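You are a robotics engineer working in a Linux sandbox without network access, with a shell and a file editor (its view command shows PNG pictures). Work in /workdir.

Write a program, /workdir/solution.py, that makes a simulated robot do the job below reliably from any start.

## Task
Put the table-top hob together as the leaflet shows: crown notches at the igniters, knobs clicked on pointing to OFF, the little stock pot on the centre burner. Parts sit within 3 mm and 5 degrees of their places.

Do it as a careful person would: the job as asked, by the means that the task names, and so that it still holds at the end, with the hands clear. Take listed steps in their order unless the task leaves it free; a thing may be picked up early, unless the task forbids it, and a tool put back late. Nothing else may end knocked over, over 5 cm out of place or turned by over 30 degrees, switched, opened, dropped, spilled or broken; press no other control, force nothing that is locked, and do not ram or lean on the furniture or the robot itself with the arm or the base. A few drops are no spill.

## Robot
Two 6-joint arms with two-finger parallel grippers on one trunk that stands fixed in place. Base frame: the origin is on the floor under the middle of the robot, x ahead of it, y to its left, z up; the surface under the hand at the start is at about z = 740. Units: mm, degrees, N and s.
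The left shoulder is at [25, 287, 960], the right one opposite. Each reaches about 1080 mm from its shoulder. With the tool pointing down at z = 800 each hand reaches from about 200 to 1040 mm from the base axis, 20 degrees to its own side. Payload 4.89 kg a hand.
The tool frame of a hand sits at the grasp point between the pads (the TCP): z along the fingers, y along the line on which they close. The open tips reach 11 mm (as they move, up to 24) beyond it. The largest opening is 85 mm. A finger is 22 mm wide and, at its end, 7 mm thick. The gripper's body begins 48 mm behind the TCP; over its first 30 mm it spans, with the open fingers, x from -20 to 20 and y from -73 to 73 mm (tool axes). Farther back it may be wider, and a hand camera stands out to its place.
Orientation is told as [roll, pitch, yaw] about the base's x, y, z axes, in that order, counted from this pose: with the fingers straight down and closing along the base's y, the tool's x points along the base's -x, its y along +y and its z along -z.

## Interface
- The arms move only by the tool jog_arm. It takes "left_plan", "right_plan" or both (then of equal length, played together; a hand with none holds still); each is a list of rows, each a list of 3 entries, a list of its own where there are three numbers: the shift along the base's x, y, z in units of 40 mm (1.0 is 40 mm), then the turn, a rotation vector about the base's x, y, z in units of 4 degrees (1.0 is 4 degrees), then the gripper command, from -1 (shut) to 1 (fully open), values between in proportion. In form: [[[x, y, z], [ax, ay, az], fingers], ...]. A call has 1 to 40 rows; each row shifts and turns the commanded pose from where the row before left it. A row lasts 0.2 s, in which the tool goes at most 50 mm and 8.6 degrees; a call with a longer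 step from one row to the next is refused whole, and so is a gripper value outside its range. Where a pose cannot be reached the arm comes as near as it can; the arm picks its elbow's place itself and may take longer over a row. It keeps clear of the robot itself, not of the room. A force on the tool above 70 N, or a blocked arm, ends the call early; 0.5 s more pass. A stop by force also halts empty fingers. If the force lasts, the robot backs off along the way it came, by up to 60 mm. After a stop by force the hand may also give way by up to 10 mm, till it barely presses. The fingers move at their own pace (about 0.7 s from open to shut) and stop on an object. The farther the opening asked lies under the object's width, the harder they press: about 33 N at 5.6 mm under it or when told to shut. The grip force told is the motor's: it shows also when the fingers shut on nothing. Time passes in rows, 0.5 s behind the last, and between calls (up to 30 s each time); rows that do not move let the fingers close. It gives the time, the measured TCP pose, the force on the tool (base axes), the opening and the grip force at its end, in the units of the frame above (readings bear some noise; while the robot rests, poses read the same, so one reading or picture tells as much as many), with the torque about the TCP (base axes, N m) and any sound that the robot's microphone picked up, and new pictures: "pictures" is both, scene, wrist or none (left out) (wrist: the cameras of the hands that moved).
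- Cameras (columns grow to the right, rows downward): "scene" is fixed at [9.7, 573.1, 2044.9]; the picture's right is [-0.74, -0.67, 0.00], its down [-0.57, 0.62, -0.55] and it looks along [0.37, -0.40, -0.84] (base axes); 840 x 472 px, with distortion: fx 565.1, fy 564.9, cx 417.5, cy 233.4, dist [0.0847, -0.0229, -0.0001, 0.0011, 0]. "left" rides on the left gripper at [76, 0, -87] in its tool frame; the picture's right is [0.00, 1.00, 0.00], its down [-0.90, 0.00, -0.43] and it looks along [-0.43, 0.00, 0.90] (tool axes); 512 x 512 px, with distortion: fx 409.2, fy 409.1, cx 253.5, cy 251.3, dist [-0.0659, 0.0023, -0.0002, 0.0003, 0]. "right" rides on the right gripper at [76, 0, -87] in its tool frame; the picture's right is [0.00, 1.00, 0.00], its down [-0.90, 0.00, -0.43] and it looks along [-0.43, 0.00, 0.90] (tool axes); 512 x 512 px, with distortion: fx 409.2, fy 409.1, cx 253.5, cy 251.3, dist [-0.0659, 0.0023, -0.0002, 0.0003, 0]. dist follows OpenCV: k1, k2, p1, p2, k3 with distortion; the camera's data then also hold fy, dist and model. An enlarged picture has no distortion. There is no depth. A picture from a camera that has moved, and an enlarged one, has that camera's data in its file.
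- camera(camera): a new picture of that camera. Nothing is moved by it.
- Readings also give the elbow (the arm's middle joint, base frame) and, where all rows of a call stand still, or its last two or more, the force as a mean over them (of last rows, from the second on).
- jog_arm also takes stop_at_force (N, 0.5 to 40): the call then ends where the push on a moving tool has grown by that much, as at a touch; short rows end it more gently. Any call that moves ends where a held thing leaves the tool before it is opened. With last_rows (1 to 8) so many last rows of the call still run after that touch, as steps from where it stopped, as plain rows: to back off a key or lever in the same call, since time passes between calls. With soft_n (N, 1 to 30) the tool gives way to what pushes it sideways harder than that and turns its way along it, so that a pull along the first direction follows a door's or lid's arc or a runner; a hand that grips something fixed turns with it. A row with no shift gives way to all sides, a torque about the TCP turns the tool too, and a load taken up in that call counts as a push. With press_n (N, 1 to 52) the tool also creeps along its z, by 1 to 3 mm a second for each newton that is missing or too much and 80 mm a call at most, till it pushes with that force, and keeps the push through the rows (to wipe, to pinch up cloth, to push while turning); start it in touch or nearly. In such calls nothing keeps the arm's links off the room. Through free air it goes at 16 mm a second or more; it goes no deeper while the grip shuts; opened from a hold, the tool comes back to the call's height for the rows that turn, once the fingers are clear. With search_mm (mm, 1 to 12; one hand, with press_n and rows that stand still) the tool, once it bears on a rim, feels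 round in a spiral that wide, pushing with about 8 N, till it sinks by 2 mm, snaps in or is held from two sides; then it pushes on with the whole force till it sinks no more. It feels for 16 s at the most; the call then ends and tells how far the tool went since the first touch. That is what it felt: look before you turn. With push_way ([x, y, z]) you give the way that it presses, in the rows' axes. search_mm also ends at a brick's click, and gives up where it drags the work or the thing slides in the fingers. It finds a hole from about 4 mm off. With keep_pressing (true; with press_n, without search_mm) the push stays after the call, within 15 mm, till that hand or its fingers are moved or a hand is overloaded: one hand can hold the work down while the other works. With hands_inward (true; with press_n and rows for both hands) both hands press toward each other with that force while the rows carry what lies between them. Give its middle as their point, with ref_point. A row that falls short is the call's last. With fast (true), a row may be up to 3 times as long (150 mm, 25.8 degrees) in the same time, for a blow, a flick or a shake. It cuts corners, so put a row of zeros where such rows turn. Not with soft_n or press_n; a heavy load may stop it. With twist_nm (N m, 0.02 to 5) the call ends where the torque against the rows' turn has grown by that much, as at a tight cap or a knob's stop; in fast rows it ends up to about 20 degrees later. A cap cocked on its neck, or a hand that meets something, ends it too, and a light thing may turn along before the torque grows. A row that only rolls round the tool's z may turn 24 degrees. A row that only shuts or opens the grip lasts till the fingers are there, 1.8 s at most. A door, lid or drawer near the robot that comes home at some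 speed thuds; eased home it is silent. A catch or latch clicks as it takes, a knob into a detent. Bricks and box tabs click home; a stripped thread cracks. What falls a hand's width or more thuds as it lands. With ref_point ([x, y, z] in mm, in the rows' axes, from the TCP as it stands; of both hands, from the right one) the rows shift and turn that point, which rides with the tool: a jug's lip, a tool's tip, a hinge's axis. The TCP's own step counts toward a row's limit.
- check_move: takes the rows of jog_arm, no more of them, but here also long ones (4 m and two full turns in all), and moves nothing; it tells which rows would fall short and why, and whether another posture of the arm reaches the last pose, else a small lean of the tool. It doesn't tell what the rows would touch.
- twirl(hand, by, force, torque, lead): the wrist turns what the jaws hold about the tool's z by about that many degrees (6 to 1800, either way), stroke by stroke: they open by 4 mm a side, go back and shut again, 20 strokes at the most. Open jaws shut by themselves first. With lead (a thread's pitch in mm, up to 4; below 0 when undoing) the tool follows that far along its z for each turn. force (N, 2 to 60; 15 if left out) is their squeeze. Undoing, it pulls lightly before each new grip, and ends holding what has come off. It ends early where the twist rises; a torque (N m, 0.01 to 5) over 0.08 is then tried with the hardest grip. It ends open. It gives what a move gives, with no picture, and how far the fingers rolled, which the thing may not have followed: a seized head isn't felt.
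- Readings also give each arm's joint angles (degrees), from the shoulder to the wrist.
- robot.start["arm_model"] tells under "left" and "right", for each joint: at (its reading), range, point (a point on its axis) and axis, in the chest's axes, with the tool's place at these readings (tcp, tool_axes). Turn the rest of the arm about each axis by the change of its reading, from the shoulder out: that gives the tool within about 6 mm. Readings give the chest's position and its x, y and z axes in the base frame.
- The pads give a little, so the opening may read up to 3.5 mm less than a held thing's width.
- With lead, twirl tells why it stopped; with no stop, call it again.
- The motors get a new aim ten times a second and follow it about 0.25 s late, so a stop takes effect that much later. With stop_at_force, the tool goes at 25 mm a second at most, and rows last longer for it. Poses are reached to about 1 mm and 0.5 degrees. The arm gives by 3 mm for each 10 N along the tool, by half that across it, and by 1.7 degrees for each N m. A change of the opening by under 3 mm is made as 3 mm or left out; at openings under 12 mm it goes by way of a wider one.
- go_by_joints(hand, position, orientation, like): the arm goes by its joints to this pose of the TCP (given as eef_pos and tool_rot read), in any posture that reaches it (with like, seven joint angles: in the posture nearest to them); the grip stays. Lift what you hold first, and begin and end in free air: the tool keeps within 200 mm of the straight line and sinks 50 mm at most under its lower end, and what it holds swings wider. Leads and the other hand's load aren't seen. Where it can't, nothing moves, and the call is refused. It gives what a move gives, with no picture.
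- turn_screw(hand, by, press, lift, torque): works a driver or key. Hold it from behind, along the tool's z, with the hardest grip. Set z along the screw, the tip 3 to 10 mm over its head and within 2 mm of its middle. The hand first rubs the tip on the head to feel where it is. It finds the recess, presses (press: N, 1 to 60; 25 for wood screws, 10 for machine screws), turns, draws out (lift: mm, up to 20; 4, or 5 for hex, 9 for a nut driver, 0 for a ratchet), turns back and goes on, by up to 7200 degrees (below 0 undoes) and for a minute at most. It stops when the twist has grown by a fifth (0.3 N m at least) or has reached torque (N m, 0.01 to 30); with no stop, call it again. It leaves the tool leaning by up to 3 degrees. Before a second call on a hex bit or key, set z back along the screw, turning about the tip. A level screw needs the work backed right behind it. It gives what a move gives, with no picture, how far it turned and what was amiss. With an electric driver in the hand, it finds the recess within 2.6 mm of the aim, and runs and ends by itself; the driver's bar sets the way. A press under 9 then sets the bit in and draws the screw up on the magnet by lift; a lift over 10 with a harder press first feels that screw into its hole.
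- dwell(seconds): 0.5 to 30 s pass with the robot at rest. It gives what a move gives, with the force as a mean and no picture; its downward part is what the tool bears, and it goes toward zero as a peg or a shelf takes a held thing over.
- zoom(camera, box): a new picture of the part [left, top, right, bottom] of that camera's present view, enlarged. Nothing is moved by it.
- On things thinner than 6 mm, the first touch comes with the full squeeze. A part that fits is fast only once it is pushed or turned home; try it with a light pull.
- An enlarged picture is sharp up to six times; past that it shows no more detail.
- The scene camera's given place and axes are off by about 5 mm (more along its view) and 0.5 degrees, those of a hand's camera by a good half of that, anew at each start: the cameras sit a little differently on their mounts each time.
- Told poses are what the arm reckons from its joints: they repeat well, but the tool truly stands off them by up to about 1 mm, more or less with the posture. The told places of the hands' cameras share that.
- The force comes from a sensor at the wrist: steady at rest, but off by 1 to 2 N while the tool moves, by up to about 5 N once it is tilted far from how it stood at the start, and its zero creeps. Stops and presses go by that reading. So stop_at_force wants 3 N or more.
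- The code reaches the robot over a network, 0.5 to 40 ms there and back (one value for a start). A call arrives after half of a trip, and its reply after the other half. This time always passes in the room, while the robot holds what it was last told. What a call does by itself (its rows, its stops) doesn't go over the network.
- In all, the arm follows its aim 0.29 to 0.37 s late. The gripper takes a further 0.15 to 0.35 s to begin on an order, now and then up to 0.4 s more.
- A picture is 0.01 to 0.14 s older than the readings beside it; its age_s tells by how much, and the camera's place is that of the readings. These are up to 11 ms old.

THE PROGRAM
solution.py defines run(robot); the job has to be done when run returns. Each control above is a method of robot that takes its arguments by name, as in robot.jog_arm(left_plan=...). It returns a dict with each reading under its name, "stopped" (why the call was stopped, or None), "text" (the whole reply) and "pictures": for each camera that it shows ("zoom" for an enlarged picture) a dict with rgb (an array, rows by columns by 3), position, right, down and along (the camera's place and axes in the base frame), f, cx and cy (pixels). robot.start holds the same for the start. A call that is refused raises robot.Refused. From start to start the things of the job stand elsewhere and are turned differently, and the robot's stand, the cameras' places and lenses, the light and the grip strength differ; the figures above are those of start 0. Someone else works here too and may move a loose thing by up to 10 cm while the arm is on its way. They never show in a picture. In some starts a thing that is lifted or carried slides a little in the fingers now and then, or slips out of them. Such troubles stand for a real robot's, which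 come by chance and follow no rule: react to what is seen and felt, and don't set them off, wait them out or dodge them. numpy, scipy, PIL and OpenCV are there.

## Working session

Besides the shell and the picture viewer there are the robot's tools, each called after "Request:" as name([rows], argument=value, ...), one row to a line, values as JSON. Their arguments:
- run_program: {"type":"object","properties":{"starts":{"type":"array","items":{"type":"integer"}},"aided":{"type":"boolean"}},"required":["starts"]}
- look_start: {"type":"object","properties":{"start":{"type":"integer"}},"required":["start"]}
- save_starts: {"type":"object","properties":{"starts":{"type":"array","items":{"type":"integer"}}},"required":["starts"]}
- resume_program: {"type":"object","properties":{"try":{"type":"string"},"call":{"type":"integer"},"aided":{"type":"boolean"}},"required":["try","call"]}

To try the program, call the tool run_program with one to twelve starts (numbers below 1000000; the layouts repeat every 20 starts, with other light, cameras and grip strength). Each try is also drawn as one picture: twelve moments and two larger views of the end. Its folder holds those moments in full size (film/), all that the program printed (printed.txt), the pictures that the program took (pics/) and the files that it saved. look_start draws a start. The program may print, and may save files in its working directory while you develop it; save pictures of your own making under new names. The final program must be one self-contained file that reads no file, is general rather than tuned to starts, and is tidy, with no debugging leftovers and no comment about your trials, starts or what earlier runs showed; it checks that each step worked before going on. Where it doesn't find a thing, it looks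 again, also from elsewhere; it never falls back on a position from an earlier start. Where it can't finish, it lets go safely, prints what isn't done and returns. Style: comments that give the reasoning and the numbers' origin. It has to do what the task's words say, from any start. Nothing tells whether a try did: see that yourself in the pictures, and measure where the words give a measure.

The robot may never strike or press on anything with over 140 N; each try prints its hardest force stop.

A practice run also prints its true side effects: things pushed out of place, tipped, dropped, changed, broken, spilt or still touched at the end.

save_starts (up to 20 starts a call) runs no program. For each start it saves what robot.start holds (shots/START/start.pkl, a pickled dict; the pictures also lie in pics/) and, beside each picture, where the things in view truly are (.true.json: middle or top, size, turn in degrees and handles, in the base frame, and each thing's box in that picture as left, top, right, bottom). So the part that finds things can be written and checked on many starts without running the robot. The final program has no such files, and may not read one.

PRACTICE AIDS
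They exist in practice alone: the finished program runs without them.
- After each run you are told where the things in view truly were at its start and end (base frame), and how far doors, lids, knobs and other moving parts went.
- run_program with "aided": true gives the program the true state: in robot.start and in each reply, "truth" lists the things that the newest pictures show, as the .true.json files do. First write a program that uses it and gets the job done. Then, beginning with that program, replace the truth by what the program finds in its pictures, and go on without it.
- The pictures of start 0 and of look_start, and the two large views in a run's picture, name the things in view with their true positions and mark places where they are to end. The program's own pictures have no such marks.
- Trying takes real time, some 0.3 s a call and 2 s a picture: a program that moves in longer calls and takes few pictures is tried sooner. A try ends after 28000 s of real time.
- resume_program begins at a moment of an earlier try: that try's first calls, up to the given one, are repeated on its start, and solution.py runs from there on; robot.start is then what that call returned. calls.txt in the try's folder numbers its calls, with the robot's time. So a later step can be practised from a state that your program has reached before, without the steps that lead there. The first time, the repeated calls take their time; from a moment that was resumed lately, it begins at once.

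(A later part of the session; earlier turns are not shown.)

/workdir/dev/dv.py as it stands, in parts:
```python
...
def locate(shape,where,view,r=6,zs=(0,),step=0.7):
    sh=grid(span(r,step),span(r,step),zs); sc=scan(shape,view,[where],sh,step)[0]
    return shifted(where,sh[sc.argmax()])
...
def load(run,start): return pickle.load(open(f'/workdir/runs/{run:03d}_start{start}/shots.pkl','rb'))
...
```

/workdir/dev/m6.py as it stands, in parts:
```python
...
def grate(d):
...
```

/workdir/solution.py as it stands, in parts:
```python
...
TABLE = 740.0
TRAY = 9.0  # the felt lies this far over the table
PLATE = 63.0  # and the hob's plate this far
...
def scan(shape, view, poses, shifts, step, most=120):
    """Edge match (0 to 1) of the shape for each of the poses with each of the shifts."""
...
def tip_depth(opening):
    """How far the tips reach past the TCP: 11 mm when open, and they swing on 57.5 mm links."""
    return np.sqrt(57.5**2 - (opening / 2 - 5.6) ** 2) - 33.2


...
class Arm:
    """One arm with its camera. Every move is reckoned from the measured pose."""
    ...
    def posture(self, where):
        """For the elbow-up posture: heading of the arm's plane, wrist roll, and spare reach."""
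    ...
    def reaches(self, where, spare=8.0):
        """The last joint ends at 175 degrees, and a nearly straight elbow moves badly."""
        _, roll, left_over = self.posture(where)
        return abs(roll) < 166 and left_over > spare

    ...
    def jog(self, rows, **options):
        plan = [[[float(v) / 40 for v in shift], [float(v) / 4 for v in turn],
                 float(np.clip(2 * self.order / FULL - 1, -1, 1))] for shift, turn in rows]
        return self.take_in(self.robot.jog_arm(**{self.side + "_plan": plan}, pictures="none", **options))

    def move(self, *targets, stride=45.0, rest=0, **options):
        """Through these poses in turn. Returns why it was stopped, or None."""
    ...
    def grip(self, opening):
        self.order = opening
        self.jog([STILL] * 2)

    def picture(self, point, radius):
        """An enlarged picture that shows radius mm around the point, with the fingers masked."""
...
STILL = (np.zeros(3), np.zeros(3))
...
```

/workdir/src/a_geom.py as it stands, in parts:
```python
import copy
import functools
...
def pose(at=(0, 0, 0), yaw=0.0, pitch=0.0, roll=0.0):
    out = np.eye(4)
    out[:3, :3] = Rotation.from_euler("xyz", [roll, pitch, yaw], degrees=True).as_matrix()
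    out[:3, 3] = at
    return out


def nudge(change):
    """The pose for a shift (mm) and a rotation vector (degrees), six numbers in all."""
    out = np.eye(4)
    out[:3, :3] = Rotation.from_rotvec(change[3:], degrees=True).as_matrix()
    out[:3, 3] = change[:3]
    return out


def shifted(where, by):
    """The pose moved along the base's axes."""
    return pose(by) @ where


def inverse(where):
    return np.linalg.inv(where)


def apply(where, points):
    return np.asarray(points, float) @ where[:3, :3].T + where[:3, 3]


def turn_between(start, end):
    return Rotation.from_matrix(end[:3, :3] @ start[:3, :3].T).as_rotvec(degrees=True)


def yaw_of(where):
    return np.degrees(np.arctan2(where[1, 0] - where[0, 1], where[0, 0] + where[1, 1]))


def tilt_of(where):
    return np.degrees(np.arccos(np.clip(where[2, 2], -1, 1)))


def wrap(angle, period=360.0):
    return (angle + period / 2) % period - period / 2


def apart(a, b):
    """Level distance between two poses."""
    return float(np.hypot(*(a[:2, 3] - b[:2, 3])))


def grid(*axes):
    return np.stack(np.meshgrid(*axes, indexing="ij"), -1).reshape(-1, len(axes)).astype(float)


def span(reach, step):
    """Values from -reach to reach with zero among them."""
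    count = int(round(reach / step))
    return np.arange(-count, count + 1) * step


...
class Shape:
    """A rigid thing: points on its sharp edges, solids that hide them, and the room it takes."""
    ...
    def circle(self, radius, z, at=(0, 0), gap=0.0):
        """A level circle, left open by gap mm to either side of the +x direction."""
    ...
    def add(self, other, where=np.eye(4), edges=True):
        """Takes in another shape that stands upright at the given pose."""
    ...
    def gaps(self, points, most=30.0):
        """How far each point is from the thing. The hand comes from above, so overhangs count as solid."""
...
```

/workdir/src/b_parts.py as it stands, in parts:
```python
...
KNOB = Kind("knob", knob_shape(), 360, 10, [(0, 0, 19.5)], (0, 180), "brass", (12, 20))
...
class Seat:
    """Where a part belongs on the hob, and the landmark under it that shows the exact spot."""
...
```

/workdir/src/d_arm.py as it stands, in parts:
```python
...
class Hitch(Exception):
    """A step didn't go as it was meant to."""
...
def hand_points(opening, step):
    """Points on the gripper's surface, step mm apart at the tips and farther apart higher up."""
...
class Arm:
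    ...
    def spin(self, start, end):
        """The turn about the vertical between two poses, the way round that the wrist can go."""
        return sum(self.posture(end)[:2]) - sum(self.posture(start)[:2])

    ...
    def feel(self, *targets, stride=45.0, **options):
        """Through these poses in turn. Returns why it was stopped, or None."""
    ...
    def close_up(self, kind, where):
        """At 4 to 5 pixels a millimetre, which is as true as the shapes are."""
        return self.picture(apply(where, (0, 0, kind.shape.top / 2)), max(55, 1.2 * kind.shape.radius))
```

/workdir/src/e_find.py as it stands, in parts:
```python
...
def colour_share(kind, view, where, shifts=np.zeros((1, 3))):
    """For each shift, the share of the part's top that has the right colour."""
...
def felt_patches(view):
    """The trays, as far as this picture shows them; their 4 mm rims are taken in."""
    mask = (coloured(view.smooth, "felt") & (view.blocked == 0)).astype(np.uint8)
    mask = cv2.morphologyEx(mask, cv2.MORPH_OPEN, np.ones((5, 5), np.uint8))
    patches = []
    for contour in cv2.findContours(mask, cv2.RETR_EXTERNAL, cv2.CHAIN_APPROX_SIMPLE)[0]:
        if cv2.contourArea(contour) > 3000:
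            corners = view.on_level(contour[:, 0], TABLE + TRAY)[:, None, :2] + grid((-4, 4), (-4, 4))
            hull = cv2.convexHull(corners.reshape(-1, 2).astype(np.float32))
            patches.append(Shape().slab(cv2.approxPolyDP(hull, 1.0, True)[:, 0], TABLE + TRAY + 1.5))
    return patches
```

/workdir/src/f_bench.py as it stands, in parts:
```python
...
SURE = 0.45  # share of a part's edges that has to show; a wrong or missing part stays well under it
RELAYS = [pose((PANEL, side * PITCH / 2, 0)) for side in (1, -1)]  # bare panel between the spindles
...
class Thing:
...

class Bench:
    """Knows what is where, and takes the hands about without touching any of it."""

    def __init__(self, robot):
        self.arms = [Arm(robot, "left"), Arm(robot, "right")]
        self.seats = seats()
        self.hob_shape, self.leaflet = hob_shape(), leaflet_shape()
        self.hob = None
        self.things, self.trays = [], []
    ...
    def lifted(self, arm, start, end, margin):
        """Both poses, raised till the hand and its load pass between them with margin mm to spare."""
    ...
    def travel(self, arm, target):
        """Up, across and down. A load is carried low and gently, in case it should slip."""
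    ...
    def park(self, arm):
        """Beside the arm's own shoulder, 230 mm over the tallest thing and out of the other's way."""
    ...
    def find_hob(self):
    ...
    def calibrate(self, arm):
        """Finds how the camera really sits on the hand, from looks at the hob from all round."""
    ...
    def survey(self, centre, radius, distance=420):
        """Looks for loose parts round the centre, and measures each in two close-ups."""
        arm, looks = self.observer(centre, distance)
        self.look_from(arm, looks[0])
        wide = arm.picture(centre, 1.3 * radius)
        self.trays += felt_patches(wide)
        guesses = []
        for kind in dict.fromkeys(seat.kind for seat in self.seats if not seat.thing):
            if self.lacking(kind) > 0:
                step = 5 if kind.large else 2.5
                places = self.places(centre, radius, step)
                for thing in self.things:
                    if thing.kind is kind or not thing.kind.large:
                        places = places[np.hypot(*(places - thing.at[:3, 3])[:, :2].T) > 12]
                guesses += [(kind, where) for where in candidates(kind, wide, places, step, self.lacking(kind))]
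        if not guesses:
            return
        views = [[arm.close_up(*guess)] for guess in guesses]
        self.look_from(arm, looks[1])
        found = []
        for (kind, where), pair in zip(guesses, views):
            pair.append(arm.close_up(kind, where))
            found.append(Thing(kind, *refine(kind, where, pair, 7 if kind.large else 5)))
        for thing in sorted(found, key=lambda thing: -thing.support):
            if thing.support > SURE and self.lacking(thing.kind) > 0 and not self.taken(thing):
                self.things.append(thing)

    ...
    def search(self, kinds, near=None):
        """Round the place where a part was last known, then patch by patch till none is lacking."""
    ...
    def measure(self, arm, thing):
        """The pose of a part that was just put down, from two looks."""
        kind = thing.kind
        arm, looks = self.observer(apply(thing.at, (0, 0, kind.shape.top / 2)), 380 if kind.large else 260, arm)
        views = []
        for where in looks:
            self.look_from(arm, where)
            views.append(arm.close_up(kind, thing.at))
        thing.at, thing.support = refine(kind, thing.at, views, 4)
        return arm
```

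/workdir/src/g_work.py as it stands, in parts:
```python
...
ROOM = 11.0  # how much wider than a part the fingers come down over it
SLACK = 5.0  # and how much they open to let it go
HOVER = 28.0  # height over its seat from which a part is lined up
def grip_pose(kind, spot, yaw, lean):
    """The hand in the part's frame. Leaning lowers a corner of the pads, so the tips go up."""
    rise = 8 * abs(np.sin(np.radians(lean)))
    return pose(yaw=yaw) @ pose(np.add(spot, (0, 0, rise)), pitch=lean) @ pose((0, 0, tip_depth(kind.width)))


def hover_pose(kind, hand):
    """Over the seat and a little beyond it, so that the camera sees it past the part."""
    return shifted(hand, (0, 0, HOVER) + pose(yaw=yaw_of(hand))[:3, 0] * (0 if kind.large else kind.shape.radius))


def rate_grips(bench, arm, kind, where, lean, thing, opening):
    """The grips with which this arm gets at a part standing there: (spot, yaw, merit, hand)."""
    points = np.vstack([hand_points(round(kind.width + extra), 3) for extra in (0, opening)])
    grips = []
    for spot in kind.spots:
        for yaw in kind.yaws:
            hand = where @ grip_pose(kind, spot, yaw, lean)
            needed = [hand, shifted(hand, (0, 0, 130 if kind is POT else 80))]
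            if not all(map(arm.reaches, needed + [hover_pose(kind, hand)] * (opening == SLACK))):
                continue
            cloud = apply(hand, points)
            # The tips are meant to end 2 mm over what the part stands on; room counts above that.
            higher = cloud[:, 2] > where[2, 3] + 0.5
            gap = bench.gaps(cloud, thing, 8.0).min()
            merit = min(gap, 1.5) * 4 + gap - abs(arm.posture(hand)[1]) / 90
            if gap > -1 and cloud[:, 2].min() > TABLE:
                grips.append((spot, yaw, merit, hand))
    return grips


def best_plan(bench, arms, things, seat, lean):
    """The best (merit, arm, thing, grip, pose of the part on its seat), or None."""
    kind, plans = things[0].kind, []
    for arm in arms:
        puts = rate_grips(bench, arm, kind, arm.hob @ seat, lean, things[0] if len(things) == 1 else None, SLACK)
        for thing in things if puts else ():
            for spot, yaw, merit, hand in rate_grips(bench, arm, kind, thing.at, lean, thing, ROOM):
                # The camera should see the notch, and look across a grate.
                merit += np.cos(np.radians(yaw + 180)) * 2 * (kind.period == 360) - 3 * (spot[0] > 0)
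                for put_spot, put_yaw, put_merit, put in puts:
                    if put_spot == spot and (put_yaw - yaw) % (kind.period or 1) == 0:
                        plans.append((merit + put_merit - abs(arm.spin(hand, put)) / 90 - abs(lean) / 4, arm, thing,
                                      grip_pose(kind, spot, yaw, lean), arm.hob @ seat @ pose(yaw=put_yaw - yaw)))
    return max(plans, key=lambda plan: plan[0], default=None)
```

```bash
cd /workdir && sed -i 's/^import copy$/import contextlib\nimport copy/' src/a_geom.py && python - <<'E'
s=open('src/g_work.py').read()
a=s.index('            cloud = apply(hand, points)'); b=s.index('    return grips')
s=s[:a]+'''            cloud = apply(hand, points)
            gap = bench.gaps(cloud, thing, 1.0).min()
            if gap > -1 and cloud[:, 2].min() > TABLE - 0.5:
                # The tips always end close over something, so room at the sides is judged 6 mm higher.
                room = bench.gaps(cloud + (0, 0, 6), thing, 6.0).min()
                grips.append((spot, yaw, 4 * gap + room - abs(arm.posture(hand)[1]) / 90, hand))
'''+s[b:]
a=s.index('def best_plan')
s=s[:a]+'''Plan = collections.namedtuple("Plan", "merit arm thing grip seat turn")


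def plans(bench, things, seat, lean):
    """Every way to bring one of the things to the seat in one go."""
    kind = seat.kind
    for arm in bench.arms:
        puts = rate_grips(bench, arm, kind, arm.hob @ seat.at, lean, things[0], SLACK)
        for thing in things if puts else ():
            for spot, yaw, merit, hand in rate_grips(bench, arm, kind, thing.at, lean, thing, ROOM):
                # The camera should see a crown's notch, and look across a grate.
                merit -= 2 * np.cos(np.radians(yaw)) * (kind.period == 360) + 3 * (spot[0] > 0) + abs(lean) / 4
                for put_spot, put_yaw, put_merit, put in puts:
                    if put_spot == spot and (put_yaw - yaw) % (kind.period or 1) == 0:
                        yield Plan(merit + put_merit - abs(arm.spin(hand, put)) / 90, arm, thing,
                                   grip_pose(kind, spot, yaw, lean), seat, put_yaw - yaw)


def relay_seats(bench, thing):
    """The free spots on the panel where a small part can wait for a new grip."""
    rim = Shape().circle(thing.kind.shape.radius, 5).points
    return [Seat("relay", thing.kind, *spot[:3, 3]) for spot in RELAYS
            if not thing.kind.large and bench.gaps(apply(bench.hob @ spot, rim), thing).min() > 2]


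def choose_plan(bench, things, seat):
    """An upright hand if it reaches; else a small lean, a change of hands, or a greater lean."""
    waiting = any(apart(things[0].at, bench.hob @ spot) < 10 for spot in RELAYS)
    relays = [] if waiting else relay_seats(bench, things[0])
    for targets, leans in (([seat], [0]), ([seat], [-10, 10]), (relays, [0]), (relays, [-10, 10, -20, 20]),
                           ([seat] + relays, [-20, 20, -30, 30])):
        options = [plan for target in targets for lean in leans for plan in plans(bench, things, target, lean)]
        if options:
            return max(options, key=lambda plan: plan.merit)
    raise Hitch("there is no way to grip it")


# ---------------------------------------------------------------- picking and placing


def pick(bench, arm, thing, grip):
    kind = thing.kind
    arm.order = kind.width + ROOM
    bench.travel(arm, thing.at @ grip @ pose((0, 0, 60)))
    view = arm.close_up(kind, thing.at)
    where, support = fit(kind.shape, thing.at, [view], (2, 2, 0.2, 0.2, 0.2, 1.5 * bool(kind.period)), 2.5)
    if support < SURE or colour_share(kind, view, where) < 0.4:
        raise Hitch("it isn't where it was")
    thing.at, hand = where, where @ grip
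    # Two stages: the second makes up for what the first was off by.
    arm.move(hand @ pose((0, 0, 14)), stride=5, stop_at_force=6)
    arm.feel(hand, stride=4, stop_at_force=6)
    if np.linalg.norm(arm.at[:3, 3] - hand[:3, 3]) > 2.5:
        raise Hitch("the fingers met something")
    arm.grip(0)
    arm.load, arm.held = thing, inverse(arm.at) @ thing.at
    if abs(arm.opening - kind.width) > 3:
        let_go(arm)
        raise Hitch("the grip isn't of the right width")
    arm.move(shifted(arm.at, (0, 0, 30)), stride=8)
    look_at_load(arm)


def holding(arm):
    return arm.load is not None and arm.opening > max(0.8, arm.load.kind.width - 6)


def look_at_load(arm):
    """Finds how the part sits in the fingers now: it may have sagged or slid."""
    if not holding(arm):
        raise Hitch("it slipped out")
    kind, expected = arm.load.kind, arm.at @ arm.held
    view = arm.close_up(kind, expected)
    tips = arm.at @ pose((0, 0, 5 - tip_depth(kind.width)))
    turns = grid(span(8, 2), span(16, 2), [0]) if kind.large else grid(span(5, 5), span(20, 5), [0])
    poses = [tips @ nudge(np.r_[0, 0, 0, turn]) @ inverse(tips) @ expected for turn in turns]
    shifts = grid(span(8, 1), [0], span(6, 1)) @ arm.at[:3, :3].T
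    scores = scan(kind.shape, view, poses, shifts, 1.5)
    turn, shift = np.unravel_index(scores.argmax(), scores.shape)
    loose = (1, 1, 0.7, 1.5, 1.5, 1.5 * bool(kind.period))
    kept, slid = (fit(kind.shape, start, [view], loose) for start in (expected, shifted(poses[turn], shifts[shift])))
    where, support = slid if slid[1] > kept[1] + 0.06 else kept
    if support < 0.8 * SURE:
        raise Hitch("it can't be made out in the fingers")
    arm.held = inverse(arm.at) @ where


def sight_seat(arm, seat):
    """The seat's pose as this same camera sees it now, so that its errors cancel with the load's."""
    where = arm.hob @ seat.at
    if seat.landmark is None:
        return where
    shape = Shape().add(seat.landmark).add(arm.load.kind.shape, inverse(where) @ arm.at @ arm.held, edges=False)
    view = arm.picture(where[:3, 3], max(55, 1.2 * seat.landmark.radius))
    seen, support = fit(shape, where, [view], (1.5, 1.5, 0.1, 0, 0, 0), 2.0)
    if support < 0.8 * SURE:
        raise Hitch("its seat doesn't look right")
    return seen


def put(bench, arm, seat, turn):
    def hand_for(where):
        return where @ pose(yaw=turn) @ inverse(arm.held)

    hover = hover_pose(seat.kind, hand_for(arm.hob @ seat.at))
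    bench.travel(arm, bench.lifted(arm, hover, hover, 8)[0])
    look_at_load(arm)
    hand = hand_for(sight_seat(arm, seat))
    fingers = apply(hand, hand_points(round(seat.kind.width), 3))
    if not arm.reaches(hand, 0) or bench.gaps(fingers, arm.load, 1.0).min() < -2.5:
        raise Hitch("it has slid too far in the fingers")
    bench.travel(arm, shifted(hand, (0, 0, HOVER)))
    for height in (19, 12):
        arm.move(shifted(hand, (0, 0, height)), stride=5, stop_at_force=6)
    sink(arm, seat.kind, hand)
    let_go(arm)


def sink(arm, kind, hand):
    """Lowers the part till its seat bears it."""
    below = shifted(hand, (0, 0, -3))
    arm.feel(below, stride=2, stop_at_force=4)
    if arm.at[2, 3] > hand[2, 3] + 1.2:
        # It stands on a lead-in: push a little harder, and give way sideways.
        arm.feel(shifted(arm.at, (0, 0, below[2, 3] - arm.at[2, 3])), stride=1.5, stop_at_force=10, soft_n=2)
    if kind is KNOB:
        arm.jog([STILL] * 10, press_n=32)
    elif arm.at[2, 3] > hand[2, 3] + 2 and not kind.large:
        arm.jog([STILL] * 3, press_n=10, search_mm=4, push_way=[0, 0, -1])
    if arm.at[2, 3] > hand[2, 3] + 2.5:
        raise Hitch("it doesn't sink into its seat")


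def let_go(arm):
    arm.load.at, arm.load = arm.at @ arm.held, None
    arm.grip(arm.opening + SLACK + 1)
    arm.move(arm.at @ pose((0, 0, 25)), stride=8)


def fault(arm, thing, seat):
    """What is wrong with the way the part sits, or None. The limits are a little under the task's."""
    off = inverse(arm.hob @ seat.at) @ thing.at
    if thing.support < SURE:
        return "it isn't on its seat"
    if np.hypot(*off[:2, 3]) > 2.7 or abs(off[2, 3]) > 2:
        return "it sits off its place"
    if tilt_of(off) > 4 or abs(wrap(yaw_of(off), seat.kind.period or 1)) > 4:
        return "it sits askew"
    return None


def fit_part(bench, seat):
    kind, tried = seat.kind, None
    for _ in range(8):
        arm = None
        try:
            bench.search([kind], tried.at[:3, 3] if tried else None)
            things = [tried] if tried in bench.things else bench.loose(kind)
            if not things:
                return False
            plan = choose_plan(bench, things, seat)
            arm, tried = plan.arm, plan.thing
            pick(bench, arm, tried, plan.grip)
            put(bench, arm, plan.seat, plan.turn)
            problem = fault(bench.measure(arm, tried), tried, plan.seat)
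            if problem:
                raise Hitch(problem)
            if plan.seat is seat:
                seat.thing = tried
                return True
        except Hitch as hitch:
            print(f"{seat.name}: {hitch}")
            return False
    return False


def run(robot):
    bench = Bench(robot)
    bench.find_hob()
    for arm in bench.arms:
        bench.calibrate(arm)
    bench.search([seat.kind for seat in bench.seats])
    for seat in bench.seats:
        if not fit_part(bench, seat):
            break
    bench.park(bench.busy)
'''
open('src/g_work.py','w').write(s)
s=open('src/a_geom.py').read().replace("import contextlib\n","import collections\nimport contextlib\n"); open('src/a_geom.py','w').write(s)
s=open('src/f_bench.py').read()
s=s.replace("found.append(Thing(kind, *refine(kind, where, pair, 7 if kind.large else 5)))","found.append(Thing(kind, *locate(arm, kind, where, pair, 7 if kind.large else 5)))")
s=s.replace("thing.at, thing.support = refine(kind, thing.at, views, 4)","thing.at, thing.support = refine(kind, thing.at, views, 4)")
s=s.replace('''class Bench:''','''def locate(arm, kind, rough, views, slack):
    """As refine, but a part that may well lie flat on the table, a tray or the hob is taken to."""
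    where, support = refine(kind, rough, views, slack)
    levels = arm.hob[2, 3] - np.array([0, PLATE - TRAY, PLATE])
    flat = pose((*where[:2, 3], levels[np.abs(levels - where[2, 3]).argmin()]), yaw_of(where))
    if tilt_of(where) < 7 and abs(flat[2, 3] - where[2, 3]) < 3:
        flat, flat_support = fit(kind.shape, flat, views, (1, 1, 0.3, 0, 0, bool(kind.period)))
        if flat_support > 0.85 * support:
            return flat, support
    return where, support


class Bench:''')
open('src/f_bench.py','w').write(s)
s=open('src/e_find.py').read().replace("TABLE + TRAY + 1.5","TABLE + TRAY + 1"); open('src/e_find.py','w').write(s)
E
cat > dev/hooks.py <<'E'


# ======== development hooks (not part of the solution)
import sys, time, pickle, traceback, os
np.set_printoptions(precision=2, suppress=True, linewidth=200)
_LOG = open("log.txt", "w", buffering=1)
_T = {"t": 0.0, "n": 0, "calls": 0, "bench": None}
def _log(*a): print(f"[{_T['calls']} {_T['t']:.0f}s]", *a, file=_LOG)
def _p(w): return f"{w[:3,3].round(2)} y{yaw_of(w):.1f} t{tilt_of(w):.1f}"
def _h(w): return _p(inverse(_T["bench"].hob) @ w) if _T["bench"].hob is not None else _p(w)
_print = print
def print(*a, **k):
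    _print(*a, **k)
    if "file" not in k: _log("PRINT", *a)
_binit = Bench.__init__
def _bi(self, robot): _binit(self, robot); _T["bench"] = self
Bench.__init__ = _bi
_jog = Arm.jog
def _j(self, rows, **o):
    r = _jog(self, rows, **o); _T["t"] = r["t"]; _T["calls"] += 1
    extra = [l[:200] for l in r["text"].split("\n") if l and not l.startswith(("left_", "right_", "chest", "t:"))]
    if o or extra or not np.any([np.abs(np.r_[x]).max() for x in rows]):
        _log("  jog", self.side, len(rows), o, _h(self.at), "F", r[self.side + "_contact_force"], "w", self.opening, extra)
    return r
Arm.jog = _j
_pic = Arm.picture
def _pc(self, point, radius):
    v = _pic(self, point, radius); _T["calls"] += 1; v.n = _T["calls"]
    os.makedirs("v", exist_ok=True)
    cv2.imwrite(f"v/{v.n}.png", v.rgb[..., ::-1].astype(np.uint8))
    pickle.dump(dict(f=v.f, centre=v.centre, told=v.told, mount=self.mount, at=self.at, opening=self.opening, hob=self.hob, side=self.side, held=self.held, load=self.load and self.load.kind.name), open(f"v/{v.n}.pkl", "wb"))
    return v
Arm.picture = _pc
_fit = fit
def fit(shape, where, views, loose, *a, **k):
    w, s = _fit(shape, where, views, loose, *a, **k)
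    who = sys._getframe(1).f_code.co_name
    if who not in ("refine",):
        d = inverse(where) @ w
        _log("  fit", who, [v.n for v in views], _h(w), "d", d[:3, 3].round(2), turn_between(np.eye(4), d).round(1), f"s{s:.2f}")
    return w, s
_refine = refine
def refine(kind, rough, views, slack):
    w, s = _refine(kind, rough, views, slack)
    _log("  refine", kind.name, [v.n for v in views], _h(rough), "->", _h(w), f"s{s:.2f}")
    return w, s
_cal = Bench.calibrate
def _c(self, arm):
    _cal(self, arm); _log("CAL", arm.side, arm.hob[:3, 3].round(2), turn_between(np.eye(4), arm.hob).round(2), arm.mount[:3, 3].round(2))
Bench.calibrate = _c
_sur = Bench.survey
def _s(self, centre, *a):
    n = list(self.things); _log("SURVEY", apply(inverse(self.hob), centre).round(), a)
    try: _sur(self, centre, *a)
    except Hitch as h: _log("  survey hitch", h); raise
    for t in self.things:
        if t not in n: _log("  FOUND", t.kind.name, _h(t.at), f"s{t.support:.2f}")
Bench.survey = _s
_cp = choose_plan
def choose_plan(bench, things, seat):
    t = time.process_time(); p = _cp(bench, things, seat)
    _log("PLAN", seat.name, "->", p.seat.name, p.arm.side, _h(p.thing.at), "grip", _p(p.grip), "turn", p.turn, f"merit {p.merit:.1f} cpu {time.process_time()-t:.1f}")
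    return p
_lal = look_at_load
def look_at_load(arm):
    old = arm.held; _lal(arm); d = arm.held @ inverse(old)
    _log("  held", _p(arm.held), "moved", (arm.held - old)[:3, 3].round(2), turn_between(old, arm.held).round(1))
_sink = sink
def sink(arm, kind, hand, *a):
    _log("  goal", _h(hand), "now off", (arm.at - hand)[:3, 3].round(2), turn_between(hand, arm.at).round(1))
    try: _sink(arm, kind, hand, *a)
    finally: _log("  SUNK", kind.name, "off", (arm.at - hand)[:3, 3].round(2), turn_between(hand, arm.at).round(1))
_fault = fault
def fault(arm, thing, seat):
    f = _fault(arm, thing, seat); _log("RESULT", seat.name, _p(inverse(arm.hob @ seat.at) @ thing.at), f"s{thing.support:.2f}", f); return f
_run = run
def run(robot):
    try: _run(robot)
    except Exception:
        _log(traceback.format_exc()); raise
    finally: _print(f"t {_T['t']:.0f} cpu {time.process_time():.0f}")
E
cat > dev/mk.sh <<'E'
cd /workdir && cat src/*.py dev/hooks.py $@ > solution.py && python -c "import ast;ast.parse(open('solution.py').read())" && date
E
sh dev/mk.sh
```

```text
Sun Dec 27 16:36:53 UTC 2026
```

Request:
run_program(starts=[0])

```text
start 0: the program ran to its end; ended at 944 s after 504 calls; force stops 0; side effects: none; picture: runs/010_start0/film.png
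truly, at the start (base frame, mm): table-top hob middle [555.0, 20.0, 781.0], turned -90.0 degrees; small burner crown middle [668.0, -424.0, 758.0], turned 157.0 degrees; small burner cover middle [695.0, -313.0, 755.0], turned -90.0 degrees; medium burner crown middle [610.0, -313.0, 758.0], turned 140.0 degrees; medium burner cover middle [507.0, -533.0, 746.0], turned -50.0 degrees; big burner crown middle [479.0, 398.0, 758.0], turned 68.0 degrees; ring burner cover middle [615.0, 394.0, 755.0], turned -92.0 degrees; inner burner crown middle [710.0, 436.0, 758.0], turned -92.0 degrees; inner burner cover middle [865.0, 373.0, 746.0], turned -109.0 degrees; side grate middle [825.0, 217.0, 771.0], turned -90.0 degrees; ringed centre grate middle [825.0, -155.0, 771.0], turned -90.0 degrees; side grate middle [825.0, 42.0, 771.0], turned -90.0 degrees; knob bezel middle [523.0, -291.0, 753.0], turned -90.0 degrees; knob bezel middle [630.0, -535.0, 744.0], turned 173.0 degrees; knob bezel middle [398.0, -289.0, 750.0], turned -7.0 degrees; little stock pot middle [880.0, -408.0, 803.0], turned -93.0 degrees
truly, at the end (base frame, mm): table-top hob middle [555.0, 20.0, 781.0], turned -90.0 degrees; small burner crown middle [587.0, 187.0, 816.0], turned -90.0 degrees; small burner cover middle [588.0, 187.0, 826.0], turned -75.0 degrees; medium burner crown middle [588.0, -147.0, 816.0], turned -90.0 degrees; medium burner cover middle [589.0, -147.0, 826.0], turned -35.0 degrees; big burner crown middle [588.0, 20.0, 816.0], turned -91.0 degrees; ring burner cover middle [588.0, 19.0, 826.0], turned -93.0 degrees; inner burner crown middle [588.0, 20.0, 821.0], turned -106.0 degrees; inner burner cover middle [589.0, 19.0, 831.0], turned -124.0 degrees; side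 grate middle [588.0, 188.0, 825.0], turned -90.0 degrees; ringed centre grate middle [589.0, 21.0, 825.0], turned -90.0 degrees; side grate middle [588.0, -147.0, 825.0], turned -90.0 degrees; knob bezel middle [443.0, -147.0, 807.0], turned -90.0 degrees; knob bezel middle [443.0, 187.0, 807.0], turned -171.0 degrees; knob bezel middle [443.0, 21.0, 807.0], turned 22.0 degrees; little stock pot middle [880.0, -408.0, 803.0], turned -93.0 degrees
left knob: the hand fell short
t 944 cpu 97
```

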